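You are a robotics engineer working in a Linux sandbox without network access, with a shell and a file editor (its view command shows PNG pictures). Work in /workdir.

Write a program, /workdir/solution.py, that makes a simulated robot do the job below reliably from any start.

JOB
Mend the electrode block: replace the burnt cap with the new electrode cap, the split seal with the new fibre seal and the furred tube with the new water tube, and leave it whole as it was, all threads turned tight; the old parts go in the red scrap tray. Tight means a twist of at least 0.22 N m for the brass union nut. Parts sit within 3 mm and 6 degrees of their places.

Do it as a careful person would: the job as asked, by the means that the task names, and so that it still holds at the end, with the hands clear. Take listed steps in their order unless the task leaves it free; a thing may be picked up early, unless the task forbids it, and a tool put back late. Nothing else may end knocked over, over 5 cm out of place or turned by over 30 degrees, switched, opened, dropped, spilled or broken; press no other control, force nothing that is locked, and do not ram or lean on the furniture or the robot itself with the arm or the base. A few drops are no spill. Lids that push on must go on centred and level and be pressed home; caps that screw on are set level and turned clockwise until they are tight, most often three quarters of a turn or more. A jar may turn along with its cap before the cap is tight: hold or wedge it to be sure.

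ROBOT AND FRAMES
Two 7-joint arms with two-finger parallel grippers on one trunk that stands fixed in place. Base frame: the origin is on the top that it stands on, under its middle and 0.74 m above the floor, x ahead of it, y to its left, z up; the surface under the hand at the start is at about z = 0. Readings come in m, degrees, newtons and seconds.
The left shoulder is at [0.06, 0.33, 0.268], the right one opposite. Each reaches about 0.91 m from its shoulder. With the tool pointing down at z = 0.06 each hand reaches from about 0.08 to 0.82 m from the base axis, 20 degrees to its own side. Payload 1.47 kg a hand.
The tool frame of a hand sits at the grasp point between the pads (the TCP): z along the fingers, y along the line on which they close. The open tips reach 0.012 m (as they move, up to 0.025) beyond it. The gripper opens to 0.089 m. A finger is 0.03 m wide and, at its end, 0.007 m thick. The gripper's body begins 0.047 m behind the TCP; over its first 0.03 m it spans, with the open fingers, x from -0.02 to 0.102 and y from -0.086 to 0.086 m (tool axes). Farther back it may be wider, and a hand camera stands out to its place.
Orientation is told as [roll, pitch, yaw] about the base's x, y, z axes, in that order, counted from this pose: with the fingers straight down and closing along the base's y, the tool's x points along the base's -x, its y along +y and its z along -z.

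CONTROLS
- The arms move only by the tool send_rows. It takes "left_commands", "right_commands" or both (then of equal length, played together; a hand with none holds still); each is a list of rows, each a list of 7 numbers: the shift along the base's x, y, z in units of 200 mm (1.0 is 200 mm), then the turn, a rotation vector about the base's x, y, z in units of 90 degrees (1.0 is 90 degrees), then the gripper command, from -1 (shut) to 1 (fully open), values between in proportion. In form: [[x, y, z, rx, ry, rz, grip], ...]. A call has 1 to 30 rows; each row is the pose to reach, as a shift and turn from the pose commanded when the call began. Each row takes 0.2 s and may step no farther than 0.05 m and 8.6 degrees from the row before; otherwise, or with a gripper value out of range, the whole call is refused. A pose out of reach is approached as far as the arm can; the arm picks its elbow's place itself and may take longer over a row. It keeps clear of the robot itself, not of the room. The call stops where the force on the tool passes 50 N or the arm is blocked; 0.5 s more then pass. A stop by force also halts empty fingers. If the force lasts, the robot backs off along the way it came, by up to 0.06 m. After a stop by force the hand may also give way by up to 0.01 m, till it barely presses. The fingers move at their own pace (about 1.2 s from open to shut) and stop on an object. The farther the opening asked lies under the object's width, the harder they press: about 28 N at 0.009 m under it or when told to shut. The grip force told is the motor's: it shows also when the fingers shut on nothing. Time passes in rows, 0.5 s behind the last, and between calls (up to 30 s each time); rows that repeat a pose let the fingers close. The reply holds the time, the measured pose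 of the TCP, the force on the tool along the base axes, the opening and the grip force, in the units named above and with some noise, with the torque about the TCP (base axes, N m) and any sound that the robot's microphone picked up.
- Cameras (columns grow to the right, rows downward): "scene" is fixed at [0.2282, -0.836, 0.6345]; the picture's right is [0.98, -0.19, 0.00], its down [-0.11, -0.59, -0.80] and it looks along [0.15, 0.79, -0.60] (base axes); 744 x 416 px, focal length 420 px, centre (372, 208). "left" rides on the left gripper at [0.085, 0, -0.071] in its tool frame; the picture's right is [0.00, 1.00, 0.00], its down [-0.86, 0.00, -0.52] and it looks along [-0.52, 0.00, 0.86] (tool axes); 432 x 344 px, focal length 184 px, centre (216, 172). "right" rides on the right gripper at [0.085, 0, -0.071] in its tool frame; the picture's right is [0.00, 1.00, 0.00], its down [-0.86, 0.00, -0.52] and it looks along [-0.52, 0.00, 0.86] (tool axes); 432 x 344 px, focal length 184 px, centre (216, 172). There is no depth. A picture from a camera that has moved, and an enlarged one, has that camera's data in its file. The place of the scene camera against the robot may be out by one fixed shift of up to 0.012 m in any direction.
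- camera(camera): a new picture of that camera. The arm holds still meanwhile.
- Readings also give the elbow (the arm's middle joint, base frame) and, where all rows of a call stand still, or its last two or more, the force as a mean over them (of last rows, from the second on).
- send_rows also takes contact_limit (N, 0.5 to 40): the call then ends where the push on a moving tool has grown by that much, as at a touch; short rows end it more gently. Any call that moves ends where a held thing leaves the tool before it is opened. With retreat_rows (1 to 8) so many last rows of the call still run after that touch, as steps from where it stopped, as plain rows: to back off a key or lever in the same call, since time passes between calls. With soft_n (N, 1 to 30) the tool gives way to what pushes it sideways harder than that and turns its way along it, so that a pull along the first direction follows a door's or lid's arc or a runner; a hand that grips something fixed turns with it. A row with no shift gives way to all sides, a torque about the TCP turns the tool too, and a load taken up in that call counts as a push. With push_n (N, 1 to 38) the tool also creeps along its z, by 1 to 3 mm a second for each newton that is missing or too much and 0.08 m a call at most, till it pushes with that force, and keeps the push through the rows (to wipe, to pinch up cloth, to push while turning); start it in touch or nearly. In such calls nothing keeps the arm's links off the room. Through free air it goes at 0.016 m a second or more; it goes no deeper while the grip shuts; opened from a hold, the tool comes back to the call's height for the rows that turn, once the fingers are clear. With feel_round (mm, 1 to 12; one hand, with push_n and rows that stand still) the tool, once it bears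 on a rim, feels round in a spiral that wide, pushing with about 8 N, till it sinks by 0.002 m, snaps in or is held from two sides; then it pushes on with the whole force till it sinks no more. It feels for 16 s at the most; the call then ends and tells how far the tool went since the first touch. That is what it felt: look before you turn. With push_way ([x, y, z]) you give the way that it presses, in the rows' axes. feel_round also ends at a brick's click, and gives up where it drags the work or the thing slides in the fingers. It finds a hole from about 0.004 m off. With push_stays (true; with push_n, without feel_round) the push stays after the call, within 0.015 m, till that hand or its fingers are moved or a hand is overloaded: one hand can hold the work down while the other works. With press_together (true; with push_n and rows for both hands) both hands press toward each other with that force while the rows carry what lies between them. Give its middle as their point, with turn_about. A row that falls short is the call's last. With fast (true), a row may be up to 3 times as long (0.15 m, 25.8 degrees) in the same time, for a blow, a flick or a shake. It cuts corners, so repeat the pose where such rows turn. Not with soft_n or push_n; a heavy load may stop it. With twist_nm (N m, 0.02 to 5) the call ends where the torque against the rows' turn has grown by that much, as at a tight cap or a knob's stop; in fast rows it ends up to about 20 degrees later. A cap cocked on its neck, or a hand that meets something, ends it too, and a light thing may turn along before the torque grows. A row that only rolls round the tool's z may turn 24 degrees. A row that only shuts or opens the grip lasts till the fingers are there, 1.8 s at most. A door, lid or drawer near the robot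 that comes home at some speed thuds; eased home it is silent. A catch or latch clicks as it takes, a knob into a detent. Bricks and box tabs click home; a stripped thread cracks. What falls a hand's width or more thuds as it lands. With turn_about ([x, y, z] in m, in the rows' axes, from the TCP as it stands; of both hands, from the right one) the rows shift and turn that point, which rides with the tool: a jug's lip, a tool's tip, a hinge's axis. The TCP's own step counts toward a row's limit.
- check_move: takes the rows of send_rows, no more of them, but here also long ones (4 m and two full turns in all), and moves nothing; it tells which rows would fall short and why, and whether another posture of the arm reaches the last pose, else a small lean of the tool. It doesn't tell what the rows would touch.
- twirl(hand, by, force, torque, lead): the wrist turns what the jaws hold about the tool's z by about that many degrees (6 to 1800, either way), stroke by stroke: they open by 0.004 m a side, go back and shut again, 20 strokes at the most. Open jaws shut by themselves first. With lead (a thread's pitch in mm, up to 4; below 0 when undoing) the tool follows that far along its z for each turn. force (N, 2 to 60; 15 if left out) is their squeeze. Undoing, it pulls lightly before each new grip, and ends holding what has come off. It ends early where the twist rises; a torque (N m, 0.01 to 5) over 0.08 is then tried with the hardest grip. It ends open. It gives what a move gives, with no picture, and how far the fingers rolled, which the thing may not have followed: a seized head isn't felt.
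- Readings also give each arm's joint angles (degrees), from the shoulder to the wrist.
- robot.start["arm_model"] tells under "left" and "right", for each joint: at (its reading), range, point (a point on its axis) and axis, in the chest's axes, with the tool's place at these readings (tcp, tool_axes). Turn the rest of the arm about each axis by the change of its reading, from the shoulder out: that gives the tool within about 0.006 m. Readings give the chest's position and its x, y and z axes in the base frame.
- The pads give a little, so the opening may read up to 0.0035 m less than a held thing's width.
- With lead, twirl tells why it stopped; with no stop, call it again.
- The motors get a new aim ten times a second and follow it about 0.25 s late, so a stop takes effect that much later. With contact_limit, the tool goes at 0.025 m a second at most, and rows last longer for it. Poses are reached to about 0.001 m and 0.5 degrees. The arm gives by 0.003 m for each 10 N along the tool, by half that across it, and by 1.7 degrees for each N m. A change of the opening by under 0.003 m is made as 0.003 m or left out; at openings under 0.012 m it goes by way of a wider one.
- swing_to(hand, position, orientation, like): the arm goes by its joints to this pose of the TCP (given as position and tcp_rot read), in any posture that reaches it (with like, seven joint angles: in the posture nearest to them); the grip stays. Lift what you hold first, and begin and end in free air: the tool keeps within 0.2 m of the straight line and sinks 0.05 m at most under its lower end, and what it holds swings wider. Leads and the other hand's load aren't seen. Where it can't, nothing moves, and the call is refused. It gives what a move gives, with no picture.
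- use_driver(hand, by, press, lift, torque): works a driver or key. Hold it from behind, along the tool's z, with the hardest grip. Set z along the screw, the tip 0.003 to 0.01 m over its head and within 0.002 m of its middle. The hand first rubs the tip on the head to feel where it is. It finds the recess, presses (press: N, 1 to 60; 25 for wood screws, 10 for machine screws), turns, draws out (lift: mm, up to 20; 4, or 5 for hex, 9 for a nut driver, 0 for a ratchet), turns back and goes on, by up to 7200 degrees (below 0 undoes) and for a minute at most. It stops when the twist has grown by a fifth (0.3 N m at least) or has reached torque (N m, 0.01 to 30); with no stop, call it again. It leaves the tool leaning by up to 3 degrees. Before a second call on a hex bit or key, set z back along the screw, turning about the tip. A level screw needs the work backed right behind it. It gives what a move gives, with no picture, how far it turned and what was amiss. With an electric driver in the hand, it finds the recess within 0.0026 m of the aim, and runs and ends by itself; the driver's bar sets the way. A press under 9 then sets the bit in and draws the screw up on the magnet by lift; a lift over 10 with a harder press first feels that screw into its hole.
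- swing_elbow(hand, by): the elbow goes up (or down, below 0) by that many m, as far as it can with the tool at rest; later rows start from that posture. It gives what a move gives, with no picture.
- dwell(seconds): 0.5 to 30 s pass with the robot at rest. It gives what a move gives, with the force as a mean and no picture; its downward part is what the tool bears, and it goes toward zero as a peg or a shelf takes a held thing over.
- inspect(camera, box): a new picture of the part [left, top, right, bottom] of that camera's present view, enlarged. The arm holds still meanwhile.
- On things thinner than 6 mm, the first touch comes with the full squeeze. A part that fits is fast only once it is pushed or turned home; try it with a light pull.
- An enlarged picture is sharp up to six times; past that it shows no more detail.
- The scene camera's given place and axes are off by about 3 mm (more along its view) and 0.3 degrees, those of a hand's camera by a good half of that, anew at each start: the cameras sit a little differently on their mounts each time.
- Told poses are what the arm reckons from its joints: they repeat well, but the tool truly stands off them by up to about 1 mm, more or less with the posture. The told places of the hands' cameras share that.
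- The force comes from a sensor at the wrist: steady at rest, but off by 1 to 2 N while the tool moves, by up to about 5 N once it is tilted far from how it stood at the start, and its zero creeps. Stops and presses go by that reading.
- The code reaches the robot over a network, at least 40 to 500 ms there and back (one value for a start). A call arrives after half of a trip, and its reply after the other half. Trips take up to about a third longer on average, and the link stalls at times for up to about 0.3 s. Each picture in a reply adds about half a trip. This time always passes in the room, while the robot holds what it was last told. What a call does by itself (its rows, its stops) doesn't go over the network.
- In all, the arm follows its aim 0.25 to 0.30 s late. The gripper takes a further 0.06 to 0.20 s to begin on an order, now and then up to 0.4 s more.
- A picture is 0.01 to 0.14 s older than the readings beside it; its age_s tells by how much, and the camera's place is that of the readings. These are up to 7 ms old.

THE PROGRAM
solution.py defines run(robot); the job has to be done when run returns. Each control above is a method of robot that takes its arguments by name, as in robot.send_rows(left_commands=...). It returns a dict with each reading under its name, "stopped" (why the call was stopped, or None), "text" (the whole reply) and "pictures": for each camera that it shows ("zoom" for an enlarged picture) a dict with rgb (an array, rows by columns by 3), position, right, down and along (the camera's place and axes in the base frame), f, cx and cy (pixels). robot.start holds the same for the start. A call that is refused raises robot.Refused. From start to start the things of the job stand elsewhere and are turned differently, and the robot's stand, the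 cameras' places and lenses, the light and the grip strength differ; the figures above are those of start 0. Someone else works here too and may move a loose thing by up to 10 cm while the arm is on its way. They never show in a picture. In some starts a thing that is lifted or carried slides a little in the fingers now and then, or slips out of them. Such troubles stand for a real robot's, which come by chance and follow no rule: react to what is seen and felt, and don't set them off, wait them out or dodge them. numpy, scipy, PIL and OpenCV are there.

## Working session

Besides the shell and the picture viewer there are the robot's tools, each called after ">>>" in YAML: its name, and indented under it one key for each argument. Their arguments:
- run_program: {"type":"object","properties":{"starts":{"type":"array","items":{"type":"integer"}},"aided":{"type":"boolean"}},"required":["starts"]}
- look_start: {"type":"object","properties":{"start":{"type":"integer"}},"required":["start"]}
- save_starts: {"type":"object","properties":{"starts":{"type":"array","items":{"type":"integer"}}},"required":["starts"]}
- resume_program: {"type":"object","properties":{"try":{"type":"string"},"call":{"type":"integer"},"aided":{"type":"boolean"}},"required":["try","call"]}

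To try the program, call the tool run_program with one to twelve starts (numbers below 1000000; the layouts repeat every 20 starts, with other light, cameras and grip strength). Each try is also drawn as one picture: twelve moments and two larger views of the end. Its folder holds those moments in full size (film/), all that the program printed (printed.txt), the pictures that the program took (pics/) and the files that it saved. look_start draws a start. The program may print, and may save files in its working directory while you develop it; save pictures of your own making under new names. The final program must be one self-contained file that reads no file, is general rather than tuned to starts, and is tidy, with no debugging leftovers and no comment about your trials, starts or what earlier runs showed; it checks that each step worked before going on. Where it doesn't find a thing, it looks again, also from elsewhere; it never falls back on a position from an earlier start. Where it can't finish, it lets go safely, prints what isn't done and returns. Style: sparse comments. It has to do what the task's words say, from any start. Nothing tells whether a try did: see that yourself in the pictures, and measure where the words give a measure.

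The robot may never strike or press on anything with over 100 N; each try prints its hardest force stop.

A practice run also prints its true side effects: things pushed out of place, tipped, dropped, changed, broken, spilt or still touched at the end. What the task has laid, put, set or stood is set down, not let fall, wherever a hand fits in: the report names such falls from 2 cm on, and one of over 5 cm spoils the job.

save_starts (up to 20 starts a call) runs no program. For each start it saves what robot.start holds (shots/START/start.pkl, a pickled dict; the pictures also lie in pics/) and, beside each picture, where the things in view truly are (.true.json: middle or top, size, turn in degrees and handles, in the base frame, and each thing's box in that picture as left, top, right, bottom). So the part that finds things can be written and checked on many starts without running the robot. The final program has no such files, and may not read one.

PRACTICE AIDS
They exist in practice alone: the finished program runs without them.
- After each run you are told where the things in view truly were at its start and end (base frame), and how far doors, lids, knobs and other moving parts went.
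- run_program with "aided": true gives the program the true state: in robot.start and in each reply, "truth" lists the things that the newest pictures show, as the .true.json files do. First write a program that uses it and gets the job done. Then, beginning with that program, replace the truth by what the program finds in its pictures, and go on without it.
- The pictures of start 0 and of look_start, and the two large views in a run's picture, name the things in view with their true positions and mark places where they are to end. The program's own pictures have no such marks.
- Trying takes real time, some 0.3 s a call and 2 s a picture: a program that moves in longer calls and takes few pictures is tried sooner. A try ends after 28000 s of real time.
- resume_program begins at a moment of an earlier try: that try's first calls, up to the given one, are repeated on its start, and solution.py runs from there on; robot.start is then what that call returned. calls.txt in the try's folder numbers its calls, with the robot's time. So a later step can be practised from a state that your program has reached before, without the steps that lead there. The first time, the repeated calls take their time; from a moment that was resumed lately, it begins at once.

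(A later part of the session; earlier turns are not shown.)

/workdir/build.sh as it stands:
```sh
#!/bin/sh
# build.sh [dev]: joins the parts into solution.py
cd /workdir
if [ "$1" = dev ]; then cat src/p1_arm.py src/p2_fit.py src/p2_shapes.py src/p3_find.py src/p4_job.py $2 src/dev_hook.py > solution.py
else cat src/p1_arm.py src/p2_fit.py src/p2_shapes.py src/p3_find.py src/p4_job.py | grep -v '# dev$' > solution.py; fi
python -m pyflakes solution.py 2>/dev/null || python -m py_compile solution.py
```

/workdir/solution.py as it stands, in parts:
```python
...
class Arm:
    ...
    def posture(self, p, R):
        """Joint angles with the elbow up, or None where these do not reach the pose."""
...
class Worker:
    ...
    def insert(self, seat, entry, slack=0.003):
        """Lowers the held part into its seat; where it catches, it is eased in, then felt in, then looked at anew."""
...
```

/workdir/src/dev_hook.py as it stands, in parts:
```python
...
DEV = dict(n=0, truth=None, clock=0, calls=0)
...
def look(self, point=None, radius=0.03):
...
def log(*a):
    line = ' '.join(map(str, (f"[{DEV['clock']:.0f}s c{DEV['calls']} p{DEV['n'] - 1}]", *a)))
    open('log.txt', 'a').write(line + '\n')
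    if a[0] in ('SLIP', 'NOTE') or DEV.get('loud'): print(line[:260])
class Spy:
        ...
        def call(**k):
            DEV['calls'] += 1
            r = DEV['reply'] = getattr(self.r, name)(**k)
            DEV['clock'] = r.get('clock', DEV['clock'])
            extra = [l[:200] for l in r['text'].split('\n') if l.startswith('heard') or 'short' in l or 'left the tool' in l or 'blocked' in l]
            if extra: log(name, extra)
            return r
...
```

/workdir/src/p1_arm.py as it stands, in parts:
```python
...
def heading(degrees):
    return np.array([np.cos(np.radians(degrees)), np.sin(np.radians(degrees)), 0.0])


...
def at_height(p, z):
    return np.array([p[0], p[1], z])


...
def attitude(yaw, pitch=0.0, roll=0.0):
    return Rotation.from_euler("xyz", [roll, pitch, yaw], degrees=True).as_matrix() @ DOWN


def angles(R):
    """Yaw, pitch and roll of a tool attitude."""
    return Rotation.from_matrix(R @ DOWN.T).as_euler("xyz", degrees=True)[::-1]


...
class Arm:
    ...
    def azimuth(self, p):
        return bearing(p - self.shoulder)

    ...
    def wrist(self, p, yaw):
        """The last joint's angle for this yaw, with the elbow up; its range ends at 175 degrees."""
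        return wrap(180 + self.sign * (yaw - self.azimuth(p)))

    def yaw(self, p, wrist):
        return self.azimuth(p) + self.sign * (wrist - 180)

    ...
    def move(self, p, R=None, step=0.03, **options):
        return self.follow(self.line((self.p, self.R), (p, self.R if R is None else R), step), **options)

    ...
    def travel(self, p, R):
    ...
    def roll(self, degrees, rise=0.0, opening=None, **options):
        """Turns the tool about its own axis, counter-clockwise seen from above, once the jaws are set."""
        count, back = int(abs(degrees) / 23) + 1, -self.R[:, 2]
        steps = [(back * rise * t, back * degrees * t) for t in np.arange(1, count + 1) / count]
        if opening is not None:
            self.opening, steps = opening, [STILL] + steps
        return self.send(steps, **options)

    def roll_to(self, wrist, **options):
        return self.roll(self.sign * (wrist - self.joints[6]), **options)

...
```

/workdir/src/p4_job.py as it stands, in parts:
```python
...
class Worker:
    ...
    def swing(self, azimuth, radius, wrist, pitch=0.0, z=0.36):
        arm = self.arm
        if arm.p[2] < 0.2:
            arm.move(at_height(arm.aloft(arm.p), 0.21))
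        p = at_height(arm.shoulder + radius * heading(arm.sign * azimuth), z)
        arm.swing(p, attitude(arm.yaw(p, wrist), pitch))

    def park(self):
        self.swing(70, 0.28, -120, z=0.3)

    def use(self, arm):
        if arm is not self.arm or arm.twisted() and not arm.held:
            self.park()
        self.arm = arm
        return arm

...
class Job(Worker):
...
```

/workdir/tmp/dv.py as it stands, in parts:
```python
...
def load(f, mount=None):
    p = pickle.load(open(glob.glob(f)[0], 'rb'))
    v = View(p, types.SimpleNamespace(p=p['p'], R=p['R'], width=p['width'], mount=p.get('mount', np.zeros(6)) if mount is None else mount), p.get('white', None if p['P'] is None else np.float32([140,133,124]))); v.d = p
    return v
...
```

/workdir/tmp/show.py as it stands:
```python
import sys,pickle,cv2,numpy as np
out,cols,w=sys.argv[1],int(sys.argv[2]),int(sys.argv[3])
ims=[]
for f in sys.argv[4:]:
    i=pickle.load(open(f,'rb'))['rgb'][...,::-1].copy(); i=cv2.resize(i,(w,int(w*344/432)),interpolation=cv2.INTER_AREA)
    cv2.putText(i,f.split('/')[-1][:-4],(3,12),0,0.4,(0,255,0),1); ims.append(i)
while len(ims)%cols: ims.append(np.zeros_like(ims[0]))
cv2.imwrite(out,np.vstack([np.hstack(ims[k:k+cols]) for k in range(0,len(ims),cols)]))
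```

View /workdir/tmp/a.png

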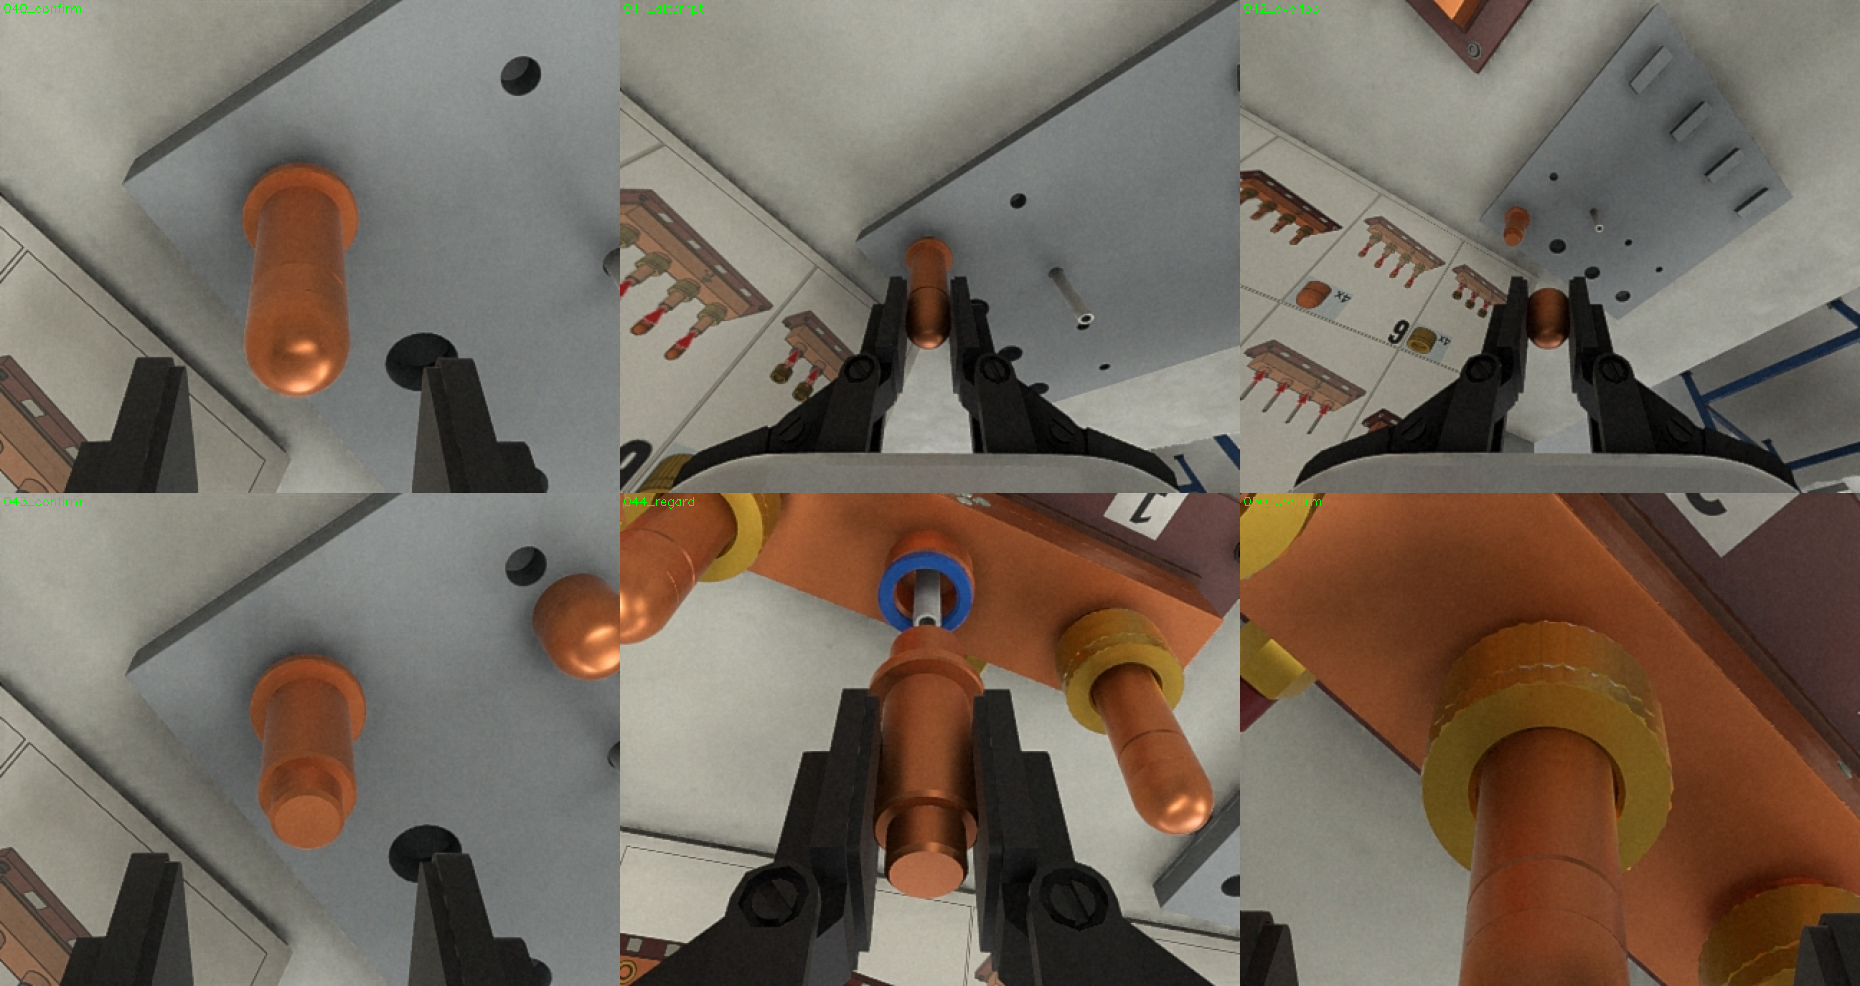

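```bash
cd /workdir
cat > tmp/e3.py <<'E'

def run(robot):
    DEV['loud'] = True
    job = Job(robot); arm = job.use(job.left)
    def show(t): log(t, arm.p * 1000, arm.joints.round(), 'elbow', arm.elbow * 1000, 'side %.3f' % ((arm.elbow - arm.shoulder) @ heading(arm.azimuth(arm.p) + 90)), arm.stop, arm.force)
    s = np.array([0.4, 0.015, 0])
    job.park(); show('park')
    arm.opening = 0.054
    arm.travel(at_height(s, 0.165), attitude(arm.yaw(s, 90))); show('over')
    arm.call('swing_elbow', hand='left', by=0.2); show('elbow up'); log(DEV['reply']['text'][:300])
    arm.roll_to(-90); show('rolled')
    arm.call('swing_elbow', hand='left', by=0.2); show('elbow up')
    arm.swing(arm.p, arm.R); show('swing same')
    for op in (0.054, 0.048):
        arm.opening = op
        arm.move(at_height(s, 0.12))
        arm.roll(arm.sign * (-150 - arm.wrist(arm.p, angles(arm.R)[0]))); show('pre'); log(angles(arm.R))
        arm.move(at_height(s, 0.0864), step=0.005, contact_limit=6); show('down'); log(DEV['reply']['text'][:400])
        arm.look()
    arm.move(at_height(s, 0.17))
    arm.roll(300); show('rolled +300')
    arm.call('swing_elbow', hand='left', by=0.2); show('elbow up')
    p = np.array([0.28, -0.07, 0.05])
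    arm.travel(p, attitude(arm.yaw(p, -120))); show('spot')
    arm.call('swing_elbow', hand='left', by=0.2); show('elbow up')
    p = np.array([0.5, -0.17, 0.17])
    arm.travel(p, attitude(arm.yaw(p, 120))); show('far')
    arm.call('swing_elbow', hand='left', by=0.2); show('elbow up')
    p = np.array([0.45, -0.25, 0.2])
    arm.travel(p, attitude(arm.yaw(p, -130))); show('far2')
    arm.look()
    arm.swing(arm.p, arm.R); show('swing same')
E
./build.sh dev tmp/e3.py; cat shots/8/pics/*scene*.true.json | python -c "import json,sys; d=json.load(sys.stdin); [print(x) for x in (d if isinstance(d,list) else d.get('things',d))]" | cut -c1-220
```

```text
{'name': 'electrode shank', 'centre': [0.4, 0.155, 0.081], 'size': [0.028, 0.028, 0.067], 'yaw': -90.0, 'tilt': 0, 'foot_top_z': [0.048, 0.115], 'box': [363, 186, 373, 192]}
{'name': 'fibre seal', 'centre': [0.329, 0.439, 0.028], 'size': [0.03, 0.03, 0.004], 'yaw': -86.0, 'tilt': 0, 'foot_top_z': [0.026, 0.03], 'box': [238, 147, 245, 160]}
{'name': 'electrode shank', 'centre': [0.4, 0.085, 0.081], 'size': [0.028, 0.028, 0.067], 'yaw': -90.0, 'tilt': 0, 'foot_top_z': [0.048, 0.115], 'box': [391, 203, 401, 209]}
{'name': 'water tube', 'centre': [0.455, 0.387, 0.032], 'size': [0.008, 0.008, 0.052], 'yaw': -86.0, 'tilt': 0, 'foot_top_z': [0.006, 0.058]}
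{'name': 'electrode shank', 'centre': [0.4, 0.015, 0.081], 'size': [0.028, 0.028, 0.067], 'yaw': -90.0, 'tilt': 0, 'foot_top_z': [0.048, 0.115], 'box': [419, 218, 429, 227]}
{'name': 'electrode shank', 'centre': [0.4, -0.055, 0.081], 'size': [0.028, 0.028, 0.067], 'yaw': -90.0, 'tilt': 0, 'foot_top_z': [0.048, 0.115], 'box': [448, 234, 457, 244]}
{'name': 'brass union nut', 'centre': [0.4, 0.155, 0.065], 'size': [0.038, 0.038, 0.022], 'yaw': -90.0, 'tilt': 0, 'foot_top_z': [0.054, 0.076], 'box': [359, 180, 377, 198]}
{'name': 'electrode cap', 'centre': [0.17, 0.376, 0.011], 'size': [0.02, 0.02, 0.022], 'yaw': -38.0, 'tilt': 0, 'foot_top_z': [0.0, 0.022], 'box': [225, 224, 236, 234]}
{'name': 'brass union nut', 'centre': [0.4, 0.085, 0.065], 'size': [0.038, 0.038, 0.022], 'yaw': -90.0, 'tilt': 0, 'foot_top_z': [0.054, 0.076], 'box': [387, 196, 405, 215]}
{'name': 'electrode cap', 'centre': [0.4, 0.085, 0.117], 'size': [0.02, 0.02, 0.022], 'yaw': -90.0, 'tilt': 0, 'foot_top_z': [0.106, 0.128], 'box': [392, 195, 402, 206]}
{'name': 'brass union nut', 'centre': [0.4, 0.015, 0.065], 'size': [0.038, 0.038, 0.022], 'yaw': -90.0, 'tilt': 0, 'foot_top_z': [0.054, 0.076], 'box': [415, 213, 433, 232]}
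{'name': 'electrode cap', 'centre': [0.4, 0.015, 0.117], 'size': [0.02, 0.02, 0.022], 'yaw': -90.0, 'tilt': 0, 'foot_top_z': [0.106, 0.128], 'box': [421, 213, 432, 224]}
{'name': 'brass union nut', 'centre': [0.4, -0.055, 0.065], 'size': [0.038, 0.038, 0.022], 'yaw': -90.0, 'tilt': 0, 'foot_top_z': [0.054, 0.076], 'box': [443, 230, 462, 249]}
{'name': 'electrode cap', 'centre': [0.4, -0.055, 0.117], 'size': [0.02, 0.02, 0.022], 'yaw': -90.0, 'tilt': 0, 'foot_top_z': [0.106, 0.128], 'box': [451, 231, 462, 242]}
{'name': 'burnt cap', 'centre': [0.4, 0.155, 0.117], 'size': [0.02, 0.02, 0.022], 'yaw': -90.0, 'tilt': 0, 'foot_top_z': [0.106, 0.128], 'box': [363, 178, 373, 189]}
{'name': 'scrap tray', 'top': [0.233, -0.185, 0.004], 'size': [0.162, 0.122], 'yaw': -94.0}
```

>>> run_program:
  starts: [28]

```text
start 28: the program crashed; ended at 24 s after 9 calls; force stops 0; side effects: none; picture: runs/026_start28/film.png
truly, at the start (base frame, m): electrode shank middle [0.4, 0.155, 0.081], turned -90.0 degrees; fibre seal middle [0.329, 0.439, 0.028], turned -86.0 degrees; electrode shank middle [0.4, 0.085, 0.081], turned -90.0 degrees; water tube middle [0.455, 0.387, 0.032], turned -86.0 degrees; electrode shank middle [0.4, 0.015, 0.081], turned -90.0 degrees; electrode shank middle [0.4, -0.055, 0.081], turned -90.0 degrees; brass union nut middle [0.4, 0.155, 0.065], turned -90.0 degrees; electrode cap middle [0.17, 0.376, 0.011], turned -38.0 degrees; brass union nut middle [0.4, 0.085, 0.065], turned -90.0 degrees; electrode cap middle [0.4, 0.085, 0.117], turned -90.0 degrees; brass union nut middle [0.4, 0.015, 0.065], turned -90.0 degrees; electrode cap middle [0.4, 0.015, 0.117], turned -90.0 degrees; brass union nut middle [0.4, -0.055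, 0.065], turned -90.0 degrees; electrode cap middle [0.4, -0.055, 0.117], turned -90.0 degrees; burnt cap middle [0.4, 0.155, 0.117], turned -90.0 degrees; scrap tray top [0.233, -0.185, 0.004], turned -94.0 degrees
truly, at the end (base frame, m): electrode shank middle [0.4, 0.155, 0.081], turned -90.0 degrees; fibre seal middle [0.329, 0.439, 0.028], turned -86.0 degrees; electrode shank middle [0.4, 0.085, 0.081], turned -90.0 degrees; water tube middle [0.455, 0.387, 0.032], turned -86.0 degrees; electrode shank middle [0.4, 0.015, 0.081], turned -90.0 degrees; electrode shank middle [0.4, -0.055, 0.081], turned -90.0 degrees; brass union nut middle [0.4, 0.155, 0.065], turned -90.0 degrees; electrode cap middle [0.17, 0.376, 0.011], turned -38.0 degrees; brass union nut middle [0.4, 0.085, 0.065], turned -90.0 degrees; electrode cap middle [0.4, 0.085, 0.117], turned -90.0 degrees; brass union nut middle [0.4, 0.015, 0.065], turned -90.0 degrees; electrode cap middle [0.4, 0.015, 0.117], turned -90.0 degrees; brass union nut middle [0.4, -0.055, 0.065], turned -90.0 degrees; electrode cap middle [0.4, -0.055, 0.117], turned -90.0 degrees; burnt cap middle [0.4, 0.155, 0.117], turned -90.0 degrees; scrap tray top [0.233, -0.185, 0.004], turned -94.0 degrees
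[6s c2 p-1] park [155.9 593.2 300.2] [ -68.  -40.   -2.  139.   -1.   80. -119.] elbow [  2.8 194.  527. ] side 0.007  [ 0.1  0.1 -0.1]
[13s c3 p-1] over [399.9  14.8 164.9] [-58. -44.  88. 121.  48.  70.  55.] elbow [ -3.  130.8 481.1] side -0.189  [ 0.  -0.1  0.2]
[15s c4 p-1] elbow up [399.6  14.7 164.9] [-64. -11. 105. 124.  14.  54.  80.] elbow [ 76.1 245.9 553.1] side -0.051  [0.4 0.2 0. ]
[15s c4 p-1] clock: 14.8
left_position: [0.3996, 0.0147, 0.1649]
left_tcp_rot: [0.2, -0.2, -132.9]
left_wrist_force: [0.4, 0.2, 0.0]
left_wrist_torque: [-0.03, 0.04, -0.01]
left_gripper_width: 0.054
left_grip_force: 0.0
left_joint angles: [-64.0, -11.0, 104.6,
[17s c5 p-1] rolled [399.7  14.4 164.6] [-78.  -6. 120. 124.   7.  53. -86.] elbow [ 93.1 266.  556.8] side -0.024  [-0.3 -0.1  0. ]
[18s c6 p-1] elbow up [400.   14.5 164.7] [-78.  -6. 120. 124.   7.  53. -85.] elbow [ 93.1 266.  556.8] side -0.024  [-0.1  0.   0.1]
[22s c7 p-1] swing same [400.2  14.1 164.4] [ 41.   3.   2. 124.   0.  52. -80.] elbow [111.  284.1 557.9] side 0.001  [-0.1  0.2  0. ]
[24s c9 p-1] pre [399.8  15.5 119.8] [  34.    7.    8.  127.   -1.   46. -150.] elbow [128.9 273.1 552. ] side 0.005  [-0.1  0.3  0. ]
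Traceback (most recent call last):
  File "solution.py", line 1192, in run
    _run(Spy(robot))
    ~~~~^^^^^^^^^^^^
  File "solution.py", line 1141, in run
    arm.roll(arm.sign * (-150 - arm.wrist(arm.p, angles(arm.R)[0]))); show('pre'); log(angles(arm.R))
                                                                                   ~~~^^^^^^^^^^^^^^^
  File "solution.py", line 1176, in log
    if a[0] in ('SLIP', 'NOTE') or DEV.get('loud'): print(line[:260])
       ^^^^^^^^^^^^^^^^^^^^^^^^
ValueError: The truth value of an array with more than one element is ambiguous. Use a.any() or a.all()
```

```bash
cd /workdir && sed -i "s/if a\[0\] in ('SLIP', 'NOTE') or/if str(a[0]) in ('SLIP', 'NOTE') or/" src/dev_hook.py && ./build.sh dev tmp/e3.py
```

```text
(no output)
```

>>> run_program:
  starts: [28]
  aided: true

```text
start 28: the program ran to its end; ended at 68 s after 28 calls; force stops 0; side effects: none; picture: runs/027_start28/film.png
truly, at the start (base frame, m): electrode shank middle [0.4, 0.155, 0.081], turned -90.0 degrees; fibre seal middle [0.329, 0.439, 0.028], turned -86.0 degrees; electrode shank middle [0.4, 0.085, 0.081], turned -90.0 degrees; water tube middle [0.455, 0.387, 0.032], turned -86.0 degrees; electrode shank middle [0.4, 0.015, 0.081], turned -90.0 degrees; electrode shank middle [0.4, -0.055, 0.081], turned -90.0 degrees; brass union nut middle [0.4, 0.155, 0.065], turned -90.0 degrees; electrode cap middle [0.17, 0.376, 0.011], turned -38.0 degrees; brass union nut middle [0.4, 0.085, 0.065], turned -90.0 degrees; electrode cap middle [0.4, 0.085, 0.117], turned -90.0 degrees; brass union nut middle [0.4, 0.015, 0.065], turned -90.0 degrees; electrode cap middle [0.4, 0.015, 0.117], turned -90.0 degrees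; brass union nut middle [0.4, -0.055, 0.065], turned -90.0 degrees; electrode cap middle [0.4, -0.055, 0.117], turned -90.0 degrees; burnt cap middle [0.4, 0.155, 0.117], turned -90.0 degrees; scrap tray top [0.233, -0.185, 0.004], turned -94.0 degrees
truly, at the end (base frame, m): fibre seal middle [0.329, 0.439, 0.028], turned -86.0 degrees; water tube middle [0.455, 0.387, 0.032], turned -86.0 degrees; electrode shank middle [0.4, -0.055, 0.081], turned -90.0 degrees; electrode cap middle [0.17, 0.376, 0.011], turned -38.0 degrees; brass union nut middle [0.4, -0.055, 0.065], turned -90.0 degrees; scrap tray top [0.233, -0.185, 0.004], turned -95.0 degrees; grey parts board middle [0.515, -0.26, 0.013], turned -90.0 degrees; service card middle [0.669, -0.15, 0.076], turned -90.0 degrees; red scrap tray middle [0.233, -0.185, 0.018], turned -95.0 degrees
 elbow up [399.7  14.7 164.4] [-79.  -6. 121. 124.   6.  53. -85.] elbow [ 92.9 265.  557.1] side -0.025  [-0.1  0.2 -0.1]
[22s c7 p-1] swing same [399.7  14.8 163.8] [ 33.   3.  10. 124.  -0.  52. -80.] elbow [112.  286.1 557.8] side 0.003  [ 0.   0.  -0.1]
[24s c9 p-1] pre [400.1  14.9 120.4] [  27.    7.   16.  127.   -2.   45. -148.] elbow [132.  276.9 552. ] side 0.010  [-0.3  0.1 -0.3]
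[24s c9 p-1] [-12.8   0.   -0.3]
[26s c10 p-1] down [399.2  15.   86.2] [  27.   11.   16.  129.   -4.   40. -147.] elbow [149.1 268.  545.1] side 0.015  [-0.1  0.3  0.1]
[26s c10 p-1] clock: 26.2
left_position: [0.3992, 0.015, 0.0862]
left_tcp_rot: [-0.3, 0.0, -12.6]
left_wrist_force: [-0.1, 0.3, 0.1]
left_wrist_torque: [-0.06, -0.02, 0.0]
left_gripper_width: 0.054
left_grip_force: 0.1
left_joint angles: [27.2, 11.4, 15.7, 129
[28s c13 p0] pre [400.4  15.2 120.4] [  27.    8.   16.  127.   -3.   45. -148.] elbow [132.1 277.  551.9] side 0.010  [-0.2  0.1  0. ]
[28s c13 p0] [-12.6   0.   -0.3]
[31s c14 p0] down [400.2  15.5  85.8] [  27.   12.   16.  129.   -4.   40. -147.] elbow [150.  268.1 545.1] side 0.016  [-0.4  0.   0.1]
[31s c14 p0] clock: 30.6
left_position: [0.4002, 0.0155, 0.0858]
left_tcp_rot: [-0.3, 0.0, -12.6]
left_wrist_force: [-0.4, 0.0, 0.1]
left_wrist_torque: [-0.01, -0.06, 0.0]
left_gripper_width: 0.0481
left_grip_force: 0.2
left_joint angles: [26.8, 11.5, 16.0, 12
[36s c17 p1] rolled +300 [400.2  13.9 170.4] [ 31.   3.  12. 124.  -0.  53. 151.] elbow [109.9 286.9 558.1] side 0.002  [ 0.   0.2 -0.1]
[37s c18 p1] elbow up [400.   14.1 170.4] [ 31.   3.  12. 124.  -0.  53. 150.] elbow [109.9 286.9 558.1] side 0.002  [-0.1  0.5  0.1]
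[47s c20 p1] spot [280.4 -69.7  50.5] [  41.   16.   20.  131.   -9.   35. -114.] elbow [144.1 233.  537. ] side 0.027  [-0.7  0.9  2.3]
[48s c21 p1] elbow up [280.4 -69.6  50.4] [  41.   16.   20.  131.   -9.   35. -114.] elbow [144.1 233.  537. ] side 0.027  [-0.6 -0.2  1. ]
[57s c23 p1] far [ 500.6 -169.7  170.7] [ 55.  44. -12.  63.   9.  74. 116.] elbow [205.9 137.9 442.1] side -0.018  [-0.4  0.3  0.2]
[58s c24 p1] elbow up [ 500.5 -169.7  170.4] [ 55.  44. -12.  63.   9.  74. 116.] elbow [205.9 137.9 442.1] side -0.018  [ 0.1  0.2 -0.2]
[67s c26 p1] far2 [ 449.6 -249.7  198.7] [  50.   64.   26.   26.  -23.   93. -125.] elbow [223.1  96.9 356.2] side 0.005  [-0.3  0.  -0.3]
[68s c28 p2] swing same [ 449.8 -250.1  199.5] [  55.   62.    6.   27.   -6.   91. -128.] elbow [218.9  95.8 362.1] side 0.001  [-0.1  0.2  0.4]
```

```bash
cd /workdir && cat > tmp/e3.py <<'E'

def run(robot):
    DEV['loud'] = True
    job = Job(robot); arm = job.use(job.left)
    s = np.array([0.4, 0.015, 0])
    arm.opening = 0.054
    arm.travel(at_height(s, 0.2), attitude(0))
    arm.swing(arm.p, arm.R)
    arm.move(at_height(s, 0.1))
    for op in (0.054, 0.048, 0.042):
        arm.opening = op
        out = []
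        for yaw in (0, -13, -25, -45, -90):
            arm.move(at_height(s, 0.093), attitude(yaw))
            t = arm.move(at_height(s, 0.076), step=0.002, contact_limit=3)
            out.append(f"{yaw}: {t} {arm.p[2]*1000:.1f} {arm.torque.round(2)}")
            arm.move(at_height(s, 0.093))
        log(op, *out)
    arm.move(at_height(s, 0.2))
E
./build.sh dev tmp/e3.py
```

```text
(no output)
```

>>> run_program:
  starts: [28]
  aided: true

```text
start 28: the program ran to its end; ended at 83 s after 50 calls; force stops 0; side effects: none; picture: runs/028_start28/film.png
truly, at the start (base frame, m): electrode shank middle [0.4, 0.155, 0.081], turned -90.0 degrees; fibre seal middle [0.329, 0.439, 0.028], turned -86.0 degrees; electrode shank middle [0.4, 0.085, 0.081], turned -90.0 degrees; water tube middle [0.455, 0.387, 0.032], turned -86.0 degrees; electrode shank middle [0.4, 0.015, 0.081], turned -90.0 degrees; electrode shank middle [0.4, -0.055, 0.081], turned -90.0 degrees; brass union nut middle [0.4, 0.155, 0.065], turned -90.0 degrees; electrode cap middle [0.17, 0.376, 0.011], turned -38.0 degrees; brass union nut middle [0.4, 0.085, 0.065], turned -90.0 degrees; electrode cap middle [0.4, 0.085, 0.117], turned -90.0 degrees; brass union nut middle [0.4, 0.015, 0.065], turned -90.0 degrees; electrode cap middle [0.4, 0.015, 0.117], turned -90.0 degrees; brass union nut middle [0.4, -0.055, 0.065], turned -90.0 degrees; electrode cap middle [0.4, -0.055, 0.117], turned -90.0 degrees; burnt cap middle [0.4, 0.155, 0.117], turned -90.0 degrees; scrap tray top [0.233, -0.185, 0.004], turned -94.0 degrees
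truly, at the end (base frame, m): electrode shank middle [0.4, 0.155, 0.081], turned -90.0 degrees; fibre seal middle [0.329, 0.439, 0.028], turned -86.0 degrees; electrode shank middle [0.4, 0.085, 0.081], turned -90.0 degrees; water tube middle [0.455, 0.387, 0.032], turned -86.0 degrees; electrode shank middle [0.4, 0.015, 0.081], turned -90.0 degrees; electrode shank middle [0.4, -0.055, 0.081], turned -90.0 degrees; brass union nut middle [0.4, 0.155, 0.065], turned -90.0 degrees; electrode cap middle [0.17, 0.376, 0.011], turned -38.0 degrees; brass union nut middle [0.4, 0.085, 0.065], turned -90.0 degrees; electrode cap middle [0.4, 0.085, 0.117], turned -90.0 degrees; brass union nut middle [0.4, 0.015, 0.065], turned -90.0 degrees; electrode cap middle [0.4, 0.015, 0.117], turned -90.0 degrees; brass union nut middle [0.4, -0.055, 0.065], turned -90.0 degrees; electrode cap middle [0.4, -0.055, 0.117], turned -90.0 degrees; burnt cap middle [0.4, 0.155, 0.117], turned -90.0 degrees; scrap tray top [0.233, -0.185, 0.004], turned -94.0 degrees
[33s c19 p-1] 0.054 0: True 86.6 [ 0.03 -0.04  0.  ] -13: True 81.4 [-0.04 -0.05  0.01] -25: True 81.3 [-0.07 -0.05  0.  ] -45: True 81.3 [-0.07 -0.04  0.01] -90: True 81.4 [-0.02 -0.02  0.  ]
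[58s c34 p-1] 0.048 0: True 85.8 [-0.04 -0.03 -0.01] -13: True 81.3 [-0.05 -0.03  0.01] -25: True 81.4 [-0.05  0.    0.  ] -45: True 81.2 [-0.04 -0.05  0.  ] -90: True 81.2 [-0.08 -0.05  0.  ]
[82s c49 p-1] 0.042 0: True 85.3 [-0.02 -0.01  0.  ] -13: True 81.4 [-0.04 -0.01  0.  ] -25: True 81.1 [-0.06 -0.04  0.  ] -45: True 81.2 [-0.04 -0.02  0.  ] -90: True 81.2 [-0.04 -0.02  0.01]
```

```bash
cd /workdir; cat tmp/e2.py; ls runs/024_start24 | tr '\n' ' '; cat tmp/dv.py; cat > tmp/ik1.py <<'E'
import sys,pickle,numpy as np,time
sys.path.insert(0,'/workdir')
import solution as S
class R: start=pickle.load(open('/workdir/shots/0/start.pkl','rb'))
a=S.Arm(R,'right')
np.set_printoptions(precision=0,suppress=True,linewidth=200)
for z in (0.03,0.06,0.1,0.18):
    out=[]
    for r in (0.15,0.17,0.18,0.19,0.2,0.21,0.23,0.25,.68,.7,.72):
        p=S.at_height(a.shoulder+r*S.heading(0),z)
        j=a.posture(p,S.attitude(a.yaw(p,-60)))
        out.append((r,None if j is None else round(j[3])))
    print(z,out)
t=time.time(); a.posture(p,S.attitude(a.yaw(p,-60))); print(time.time()-t)
E
python tmp/ik1.py
```

```text
def run(robot):
    job = Job(robot)
    job.survey()
    b = job.bench
    arm = job.use(job.left)
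    job.calibrate(2)
    def drop(part, x, y):
        job.fetch(part, arm)
        p = arm.aloft(np.array([x, y, 0.0]))
        arm.travel(p + [0.02, 0.02, 0], attitude(arm.yaw(p, -110)))
        arm.held, arm.opening = None, part.width + 0.012
        arm.move(p - [0.02, 0.02, 0], step=0.02)
        job.overlook(at_height(p, 0))
        log('dropped', part.name)
    s = b.sockets
    drop(Part("new cap", CAP, COPPER), s[0][0] - 0.09, s[0][1] - 0.03)
    drop(Part("burnt cap", CAP, BURNT, [s[0] + UP * CAP.seat]), s[0][0] - 0.07, s[0][1] - 0.19)
    drop(Part("nut", NUT, BRASS, [s[2] + UP * NUT.seat]), s[0][0] - 0.15, s[0][1] - 0.12)
    drop(Part("shank", SHANK, COPPER, [s[2] + UP * SHANK.seat]), s[0][0] + 0.07, s[0][1] + 0.06)
    drop(Part("furred tube", TUBE, OLIVE, [s[2] + UP * TUBE.seat]), s[0][0] - 0.16, s[0][1] + 0.02)
    drop(Part("seal", SEAL, BLUE, [s[2] + UP * SEAL.seat]), s[0][0] - 0.01, s[0][1] - 0.11)
    drop(Part("tube", TUBE, STEEL, [at_height(h, HOLE_FLOOR) for h in b.small_holes]), s[0][0] - 0.03, s[0][1] + 0.08)
    list(job.look_round([arm]))
    pickle.dump((b.sockets, b.holes, b.small_holes, tuple(b.tray), arm.mount), open('state.pkl', 'wb'))
000_look_round.pkl 001_look_round.pkl 002_look_round.pkl 003_look_round.pkl 004_calibrate.pkl 005_calibrate.pkl 006_calibrate.pkl 007_calibrate.pkl 008_overlook.pkl 009_confirm.pkl 010_overlook.pkl 011_confirm.pkl 012_overlook.pkl 013_confirm.pkl 014_overlook.pkl 015_confirm.pkl 016_overlook.pkl 017_confirm.pkl 018_overlook.pkl 019_confirm.pkl 020_overlook.pkl 021_confirm.pkl 022_overlook.pkl 023_look_round.pkl 024_look_round.pkl 025_look_round.pkl 026_look_round.pkl 027_look_round.pkl 028_look_round.pkl 029_look_round.pkl calls.txt film film.png pics printed.txt solution.py state.pkl import pickle, glob, types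, sys
exec(open('/workdir/src/p1_arm.py').read()); exec(open('/workdir/src/p2_fit.py').read()); exec(open('/workdir/src/p2_shapes.py').read()); exec(open('/workdir/src/p3_find.py').read())
np.set_printoptions(precision=2, suppress=True, linewidth=160)
def load(f, mount=None):
    p = pickle.load(open(glob.glob(f)[0], 'rb'))
    v = View(p, types.SimpleNamespace(p=p['p'], R=p['R'], width=p['width'], mount=p.get('mount', np.zeros(6)) if mount is None else mount), p.get('white', None if p['P'] is None else np.float32([140,133,124]))); v.d = p
    return v
def draw(v, shape, o, a, k=2, pad=0.004):
    P, N = shape.contour(o, a, v.eye); P = P[v.shows(P)]
    u = v.project(P)
    im = cv2.resize(v.rgb[..., ::-1], None, fx=k, fy=k, interpolation=cv2.INTER_CUBIC)
    im = np.clip(255 * (im / 255.) ** 0.7, 0, 255).astype(np.uint8)
    for x, y in (u + 0.5) * k - 0.5: cv2.circle(im, (int(round(x)), int(round(y))), 1 if k > 2 else 0, (0, 255, 0), -1)
    lo = np.maximum((u.min(0) - 12) * k, 0).astype(int); hi = ((u.max(0) + 12) * k).astype(int)
    return im[lo[1]:hi[1], lo[0]:hi[0]]
def sheet(ims, out='/workdir/tmp/a.png', W=1500):
    rows = [[]]
    for i in ims:
        if sum(j.shape[1] for j in rows[-1]) + i.shape[1] > W and rows[-1]: rows.append([])
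        rows[-1].append(i)
    R = []
    for r in rows:
        H = max(i.shape[0] for i in r); r = np.hstack([np.pad(i, ((0, H - i.shape[0]), (0, 0), (0, 0))) for i in r])
        R.append(np.pad(r, ((0, 0), (0, max(0, W - r.shape[1])), (0, 0)))[:, :W])
    cv2.imwrite(out, np.vstack(R))
0.03 [(0.15, None), (0.17, None), (0.18, None), (0.19, None), (0.2, None), (0.21, None), (0.23, 177), (0.25, 173), (0.68, 66), (0.7, 55), (0.72, 37)]
0.06 [(0.15, None), (0.17, None), (0.18, None), (0.19, None), (0.2, None), (0.21, 180), (0.23, 176), (0.25, 172), (0.68, 65), (0.7, 54), (0.72, 35)]
0.1 [(0.15, None), (0.17, None), (0.18, None), (0.19, None), (0.2, 178), (0.21, 177), (0.23, 173), (0.25, 170), (0.68, 63), (0.7, 52), (0.72, 26)]
0.18 [(0.15, 173), (0.17, 171), (0.18, 170), (0.19, 169), (0.2, 168), (0.21, 167), (0.23, 164), (0.25, 161), (0.68, 55), (0.7, 37), (0.72, None)]
0.015514373779296875
```

```bash
cd /workdir && python tmp/show.py tmp/a.png 4 480 runs/024_start24/02[2-9]*.pkl runs/024_start25/02[2-9]*.pkl
```

```text
(no output)
```

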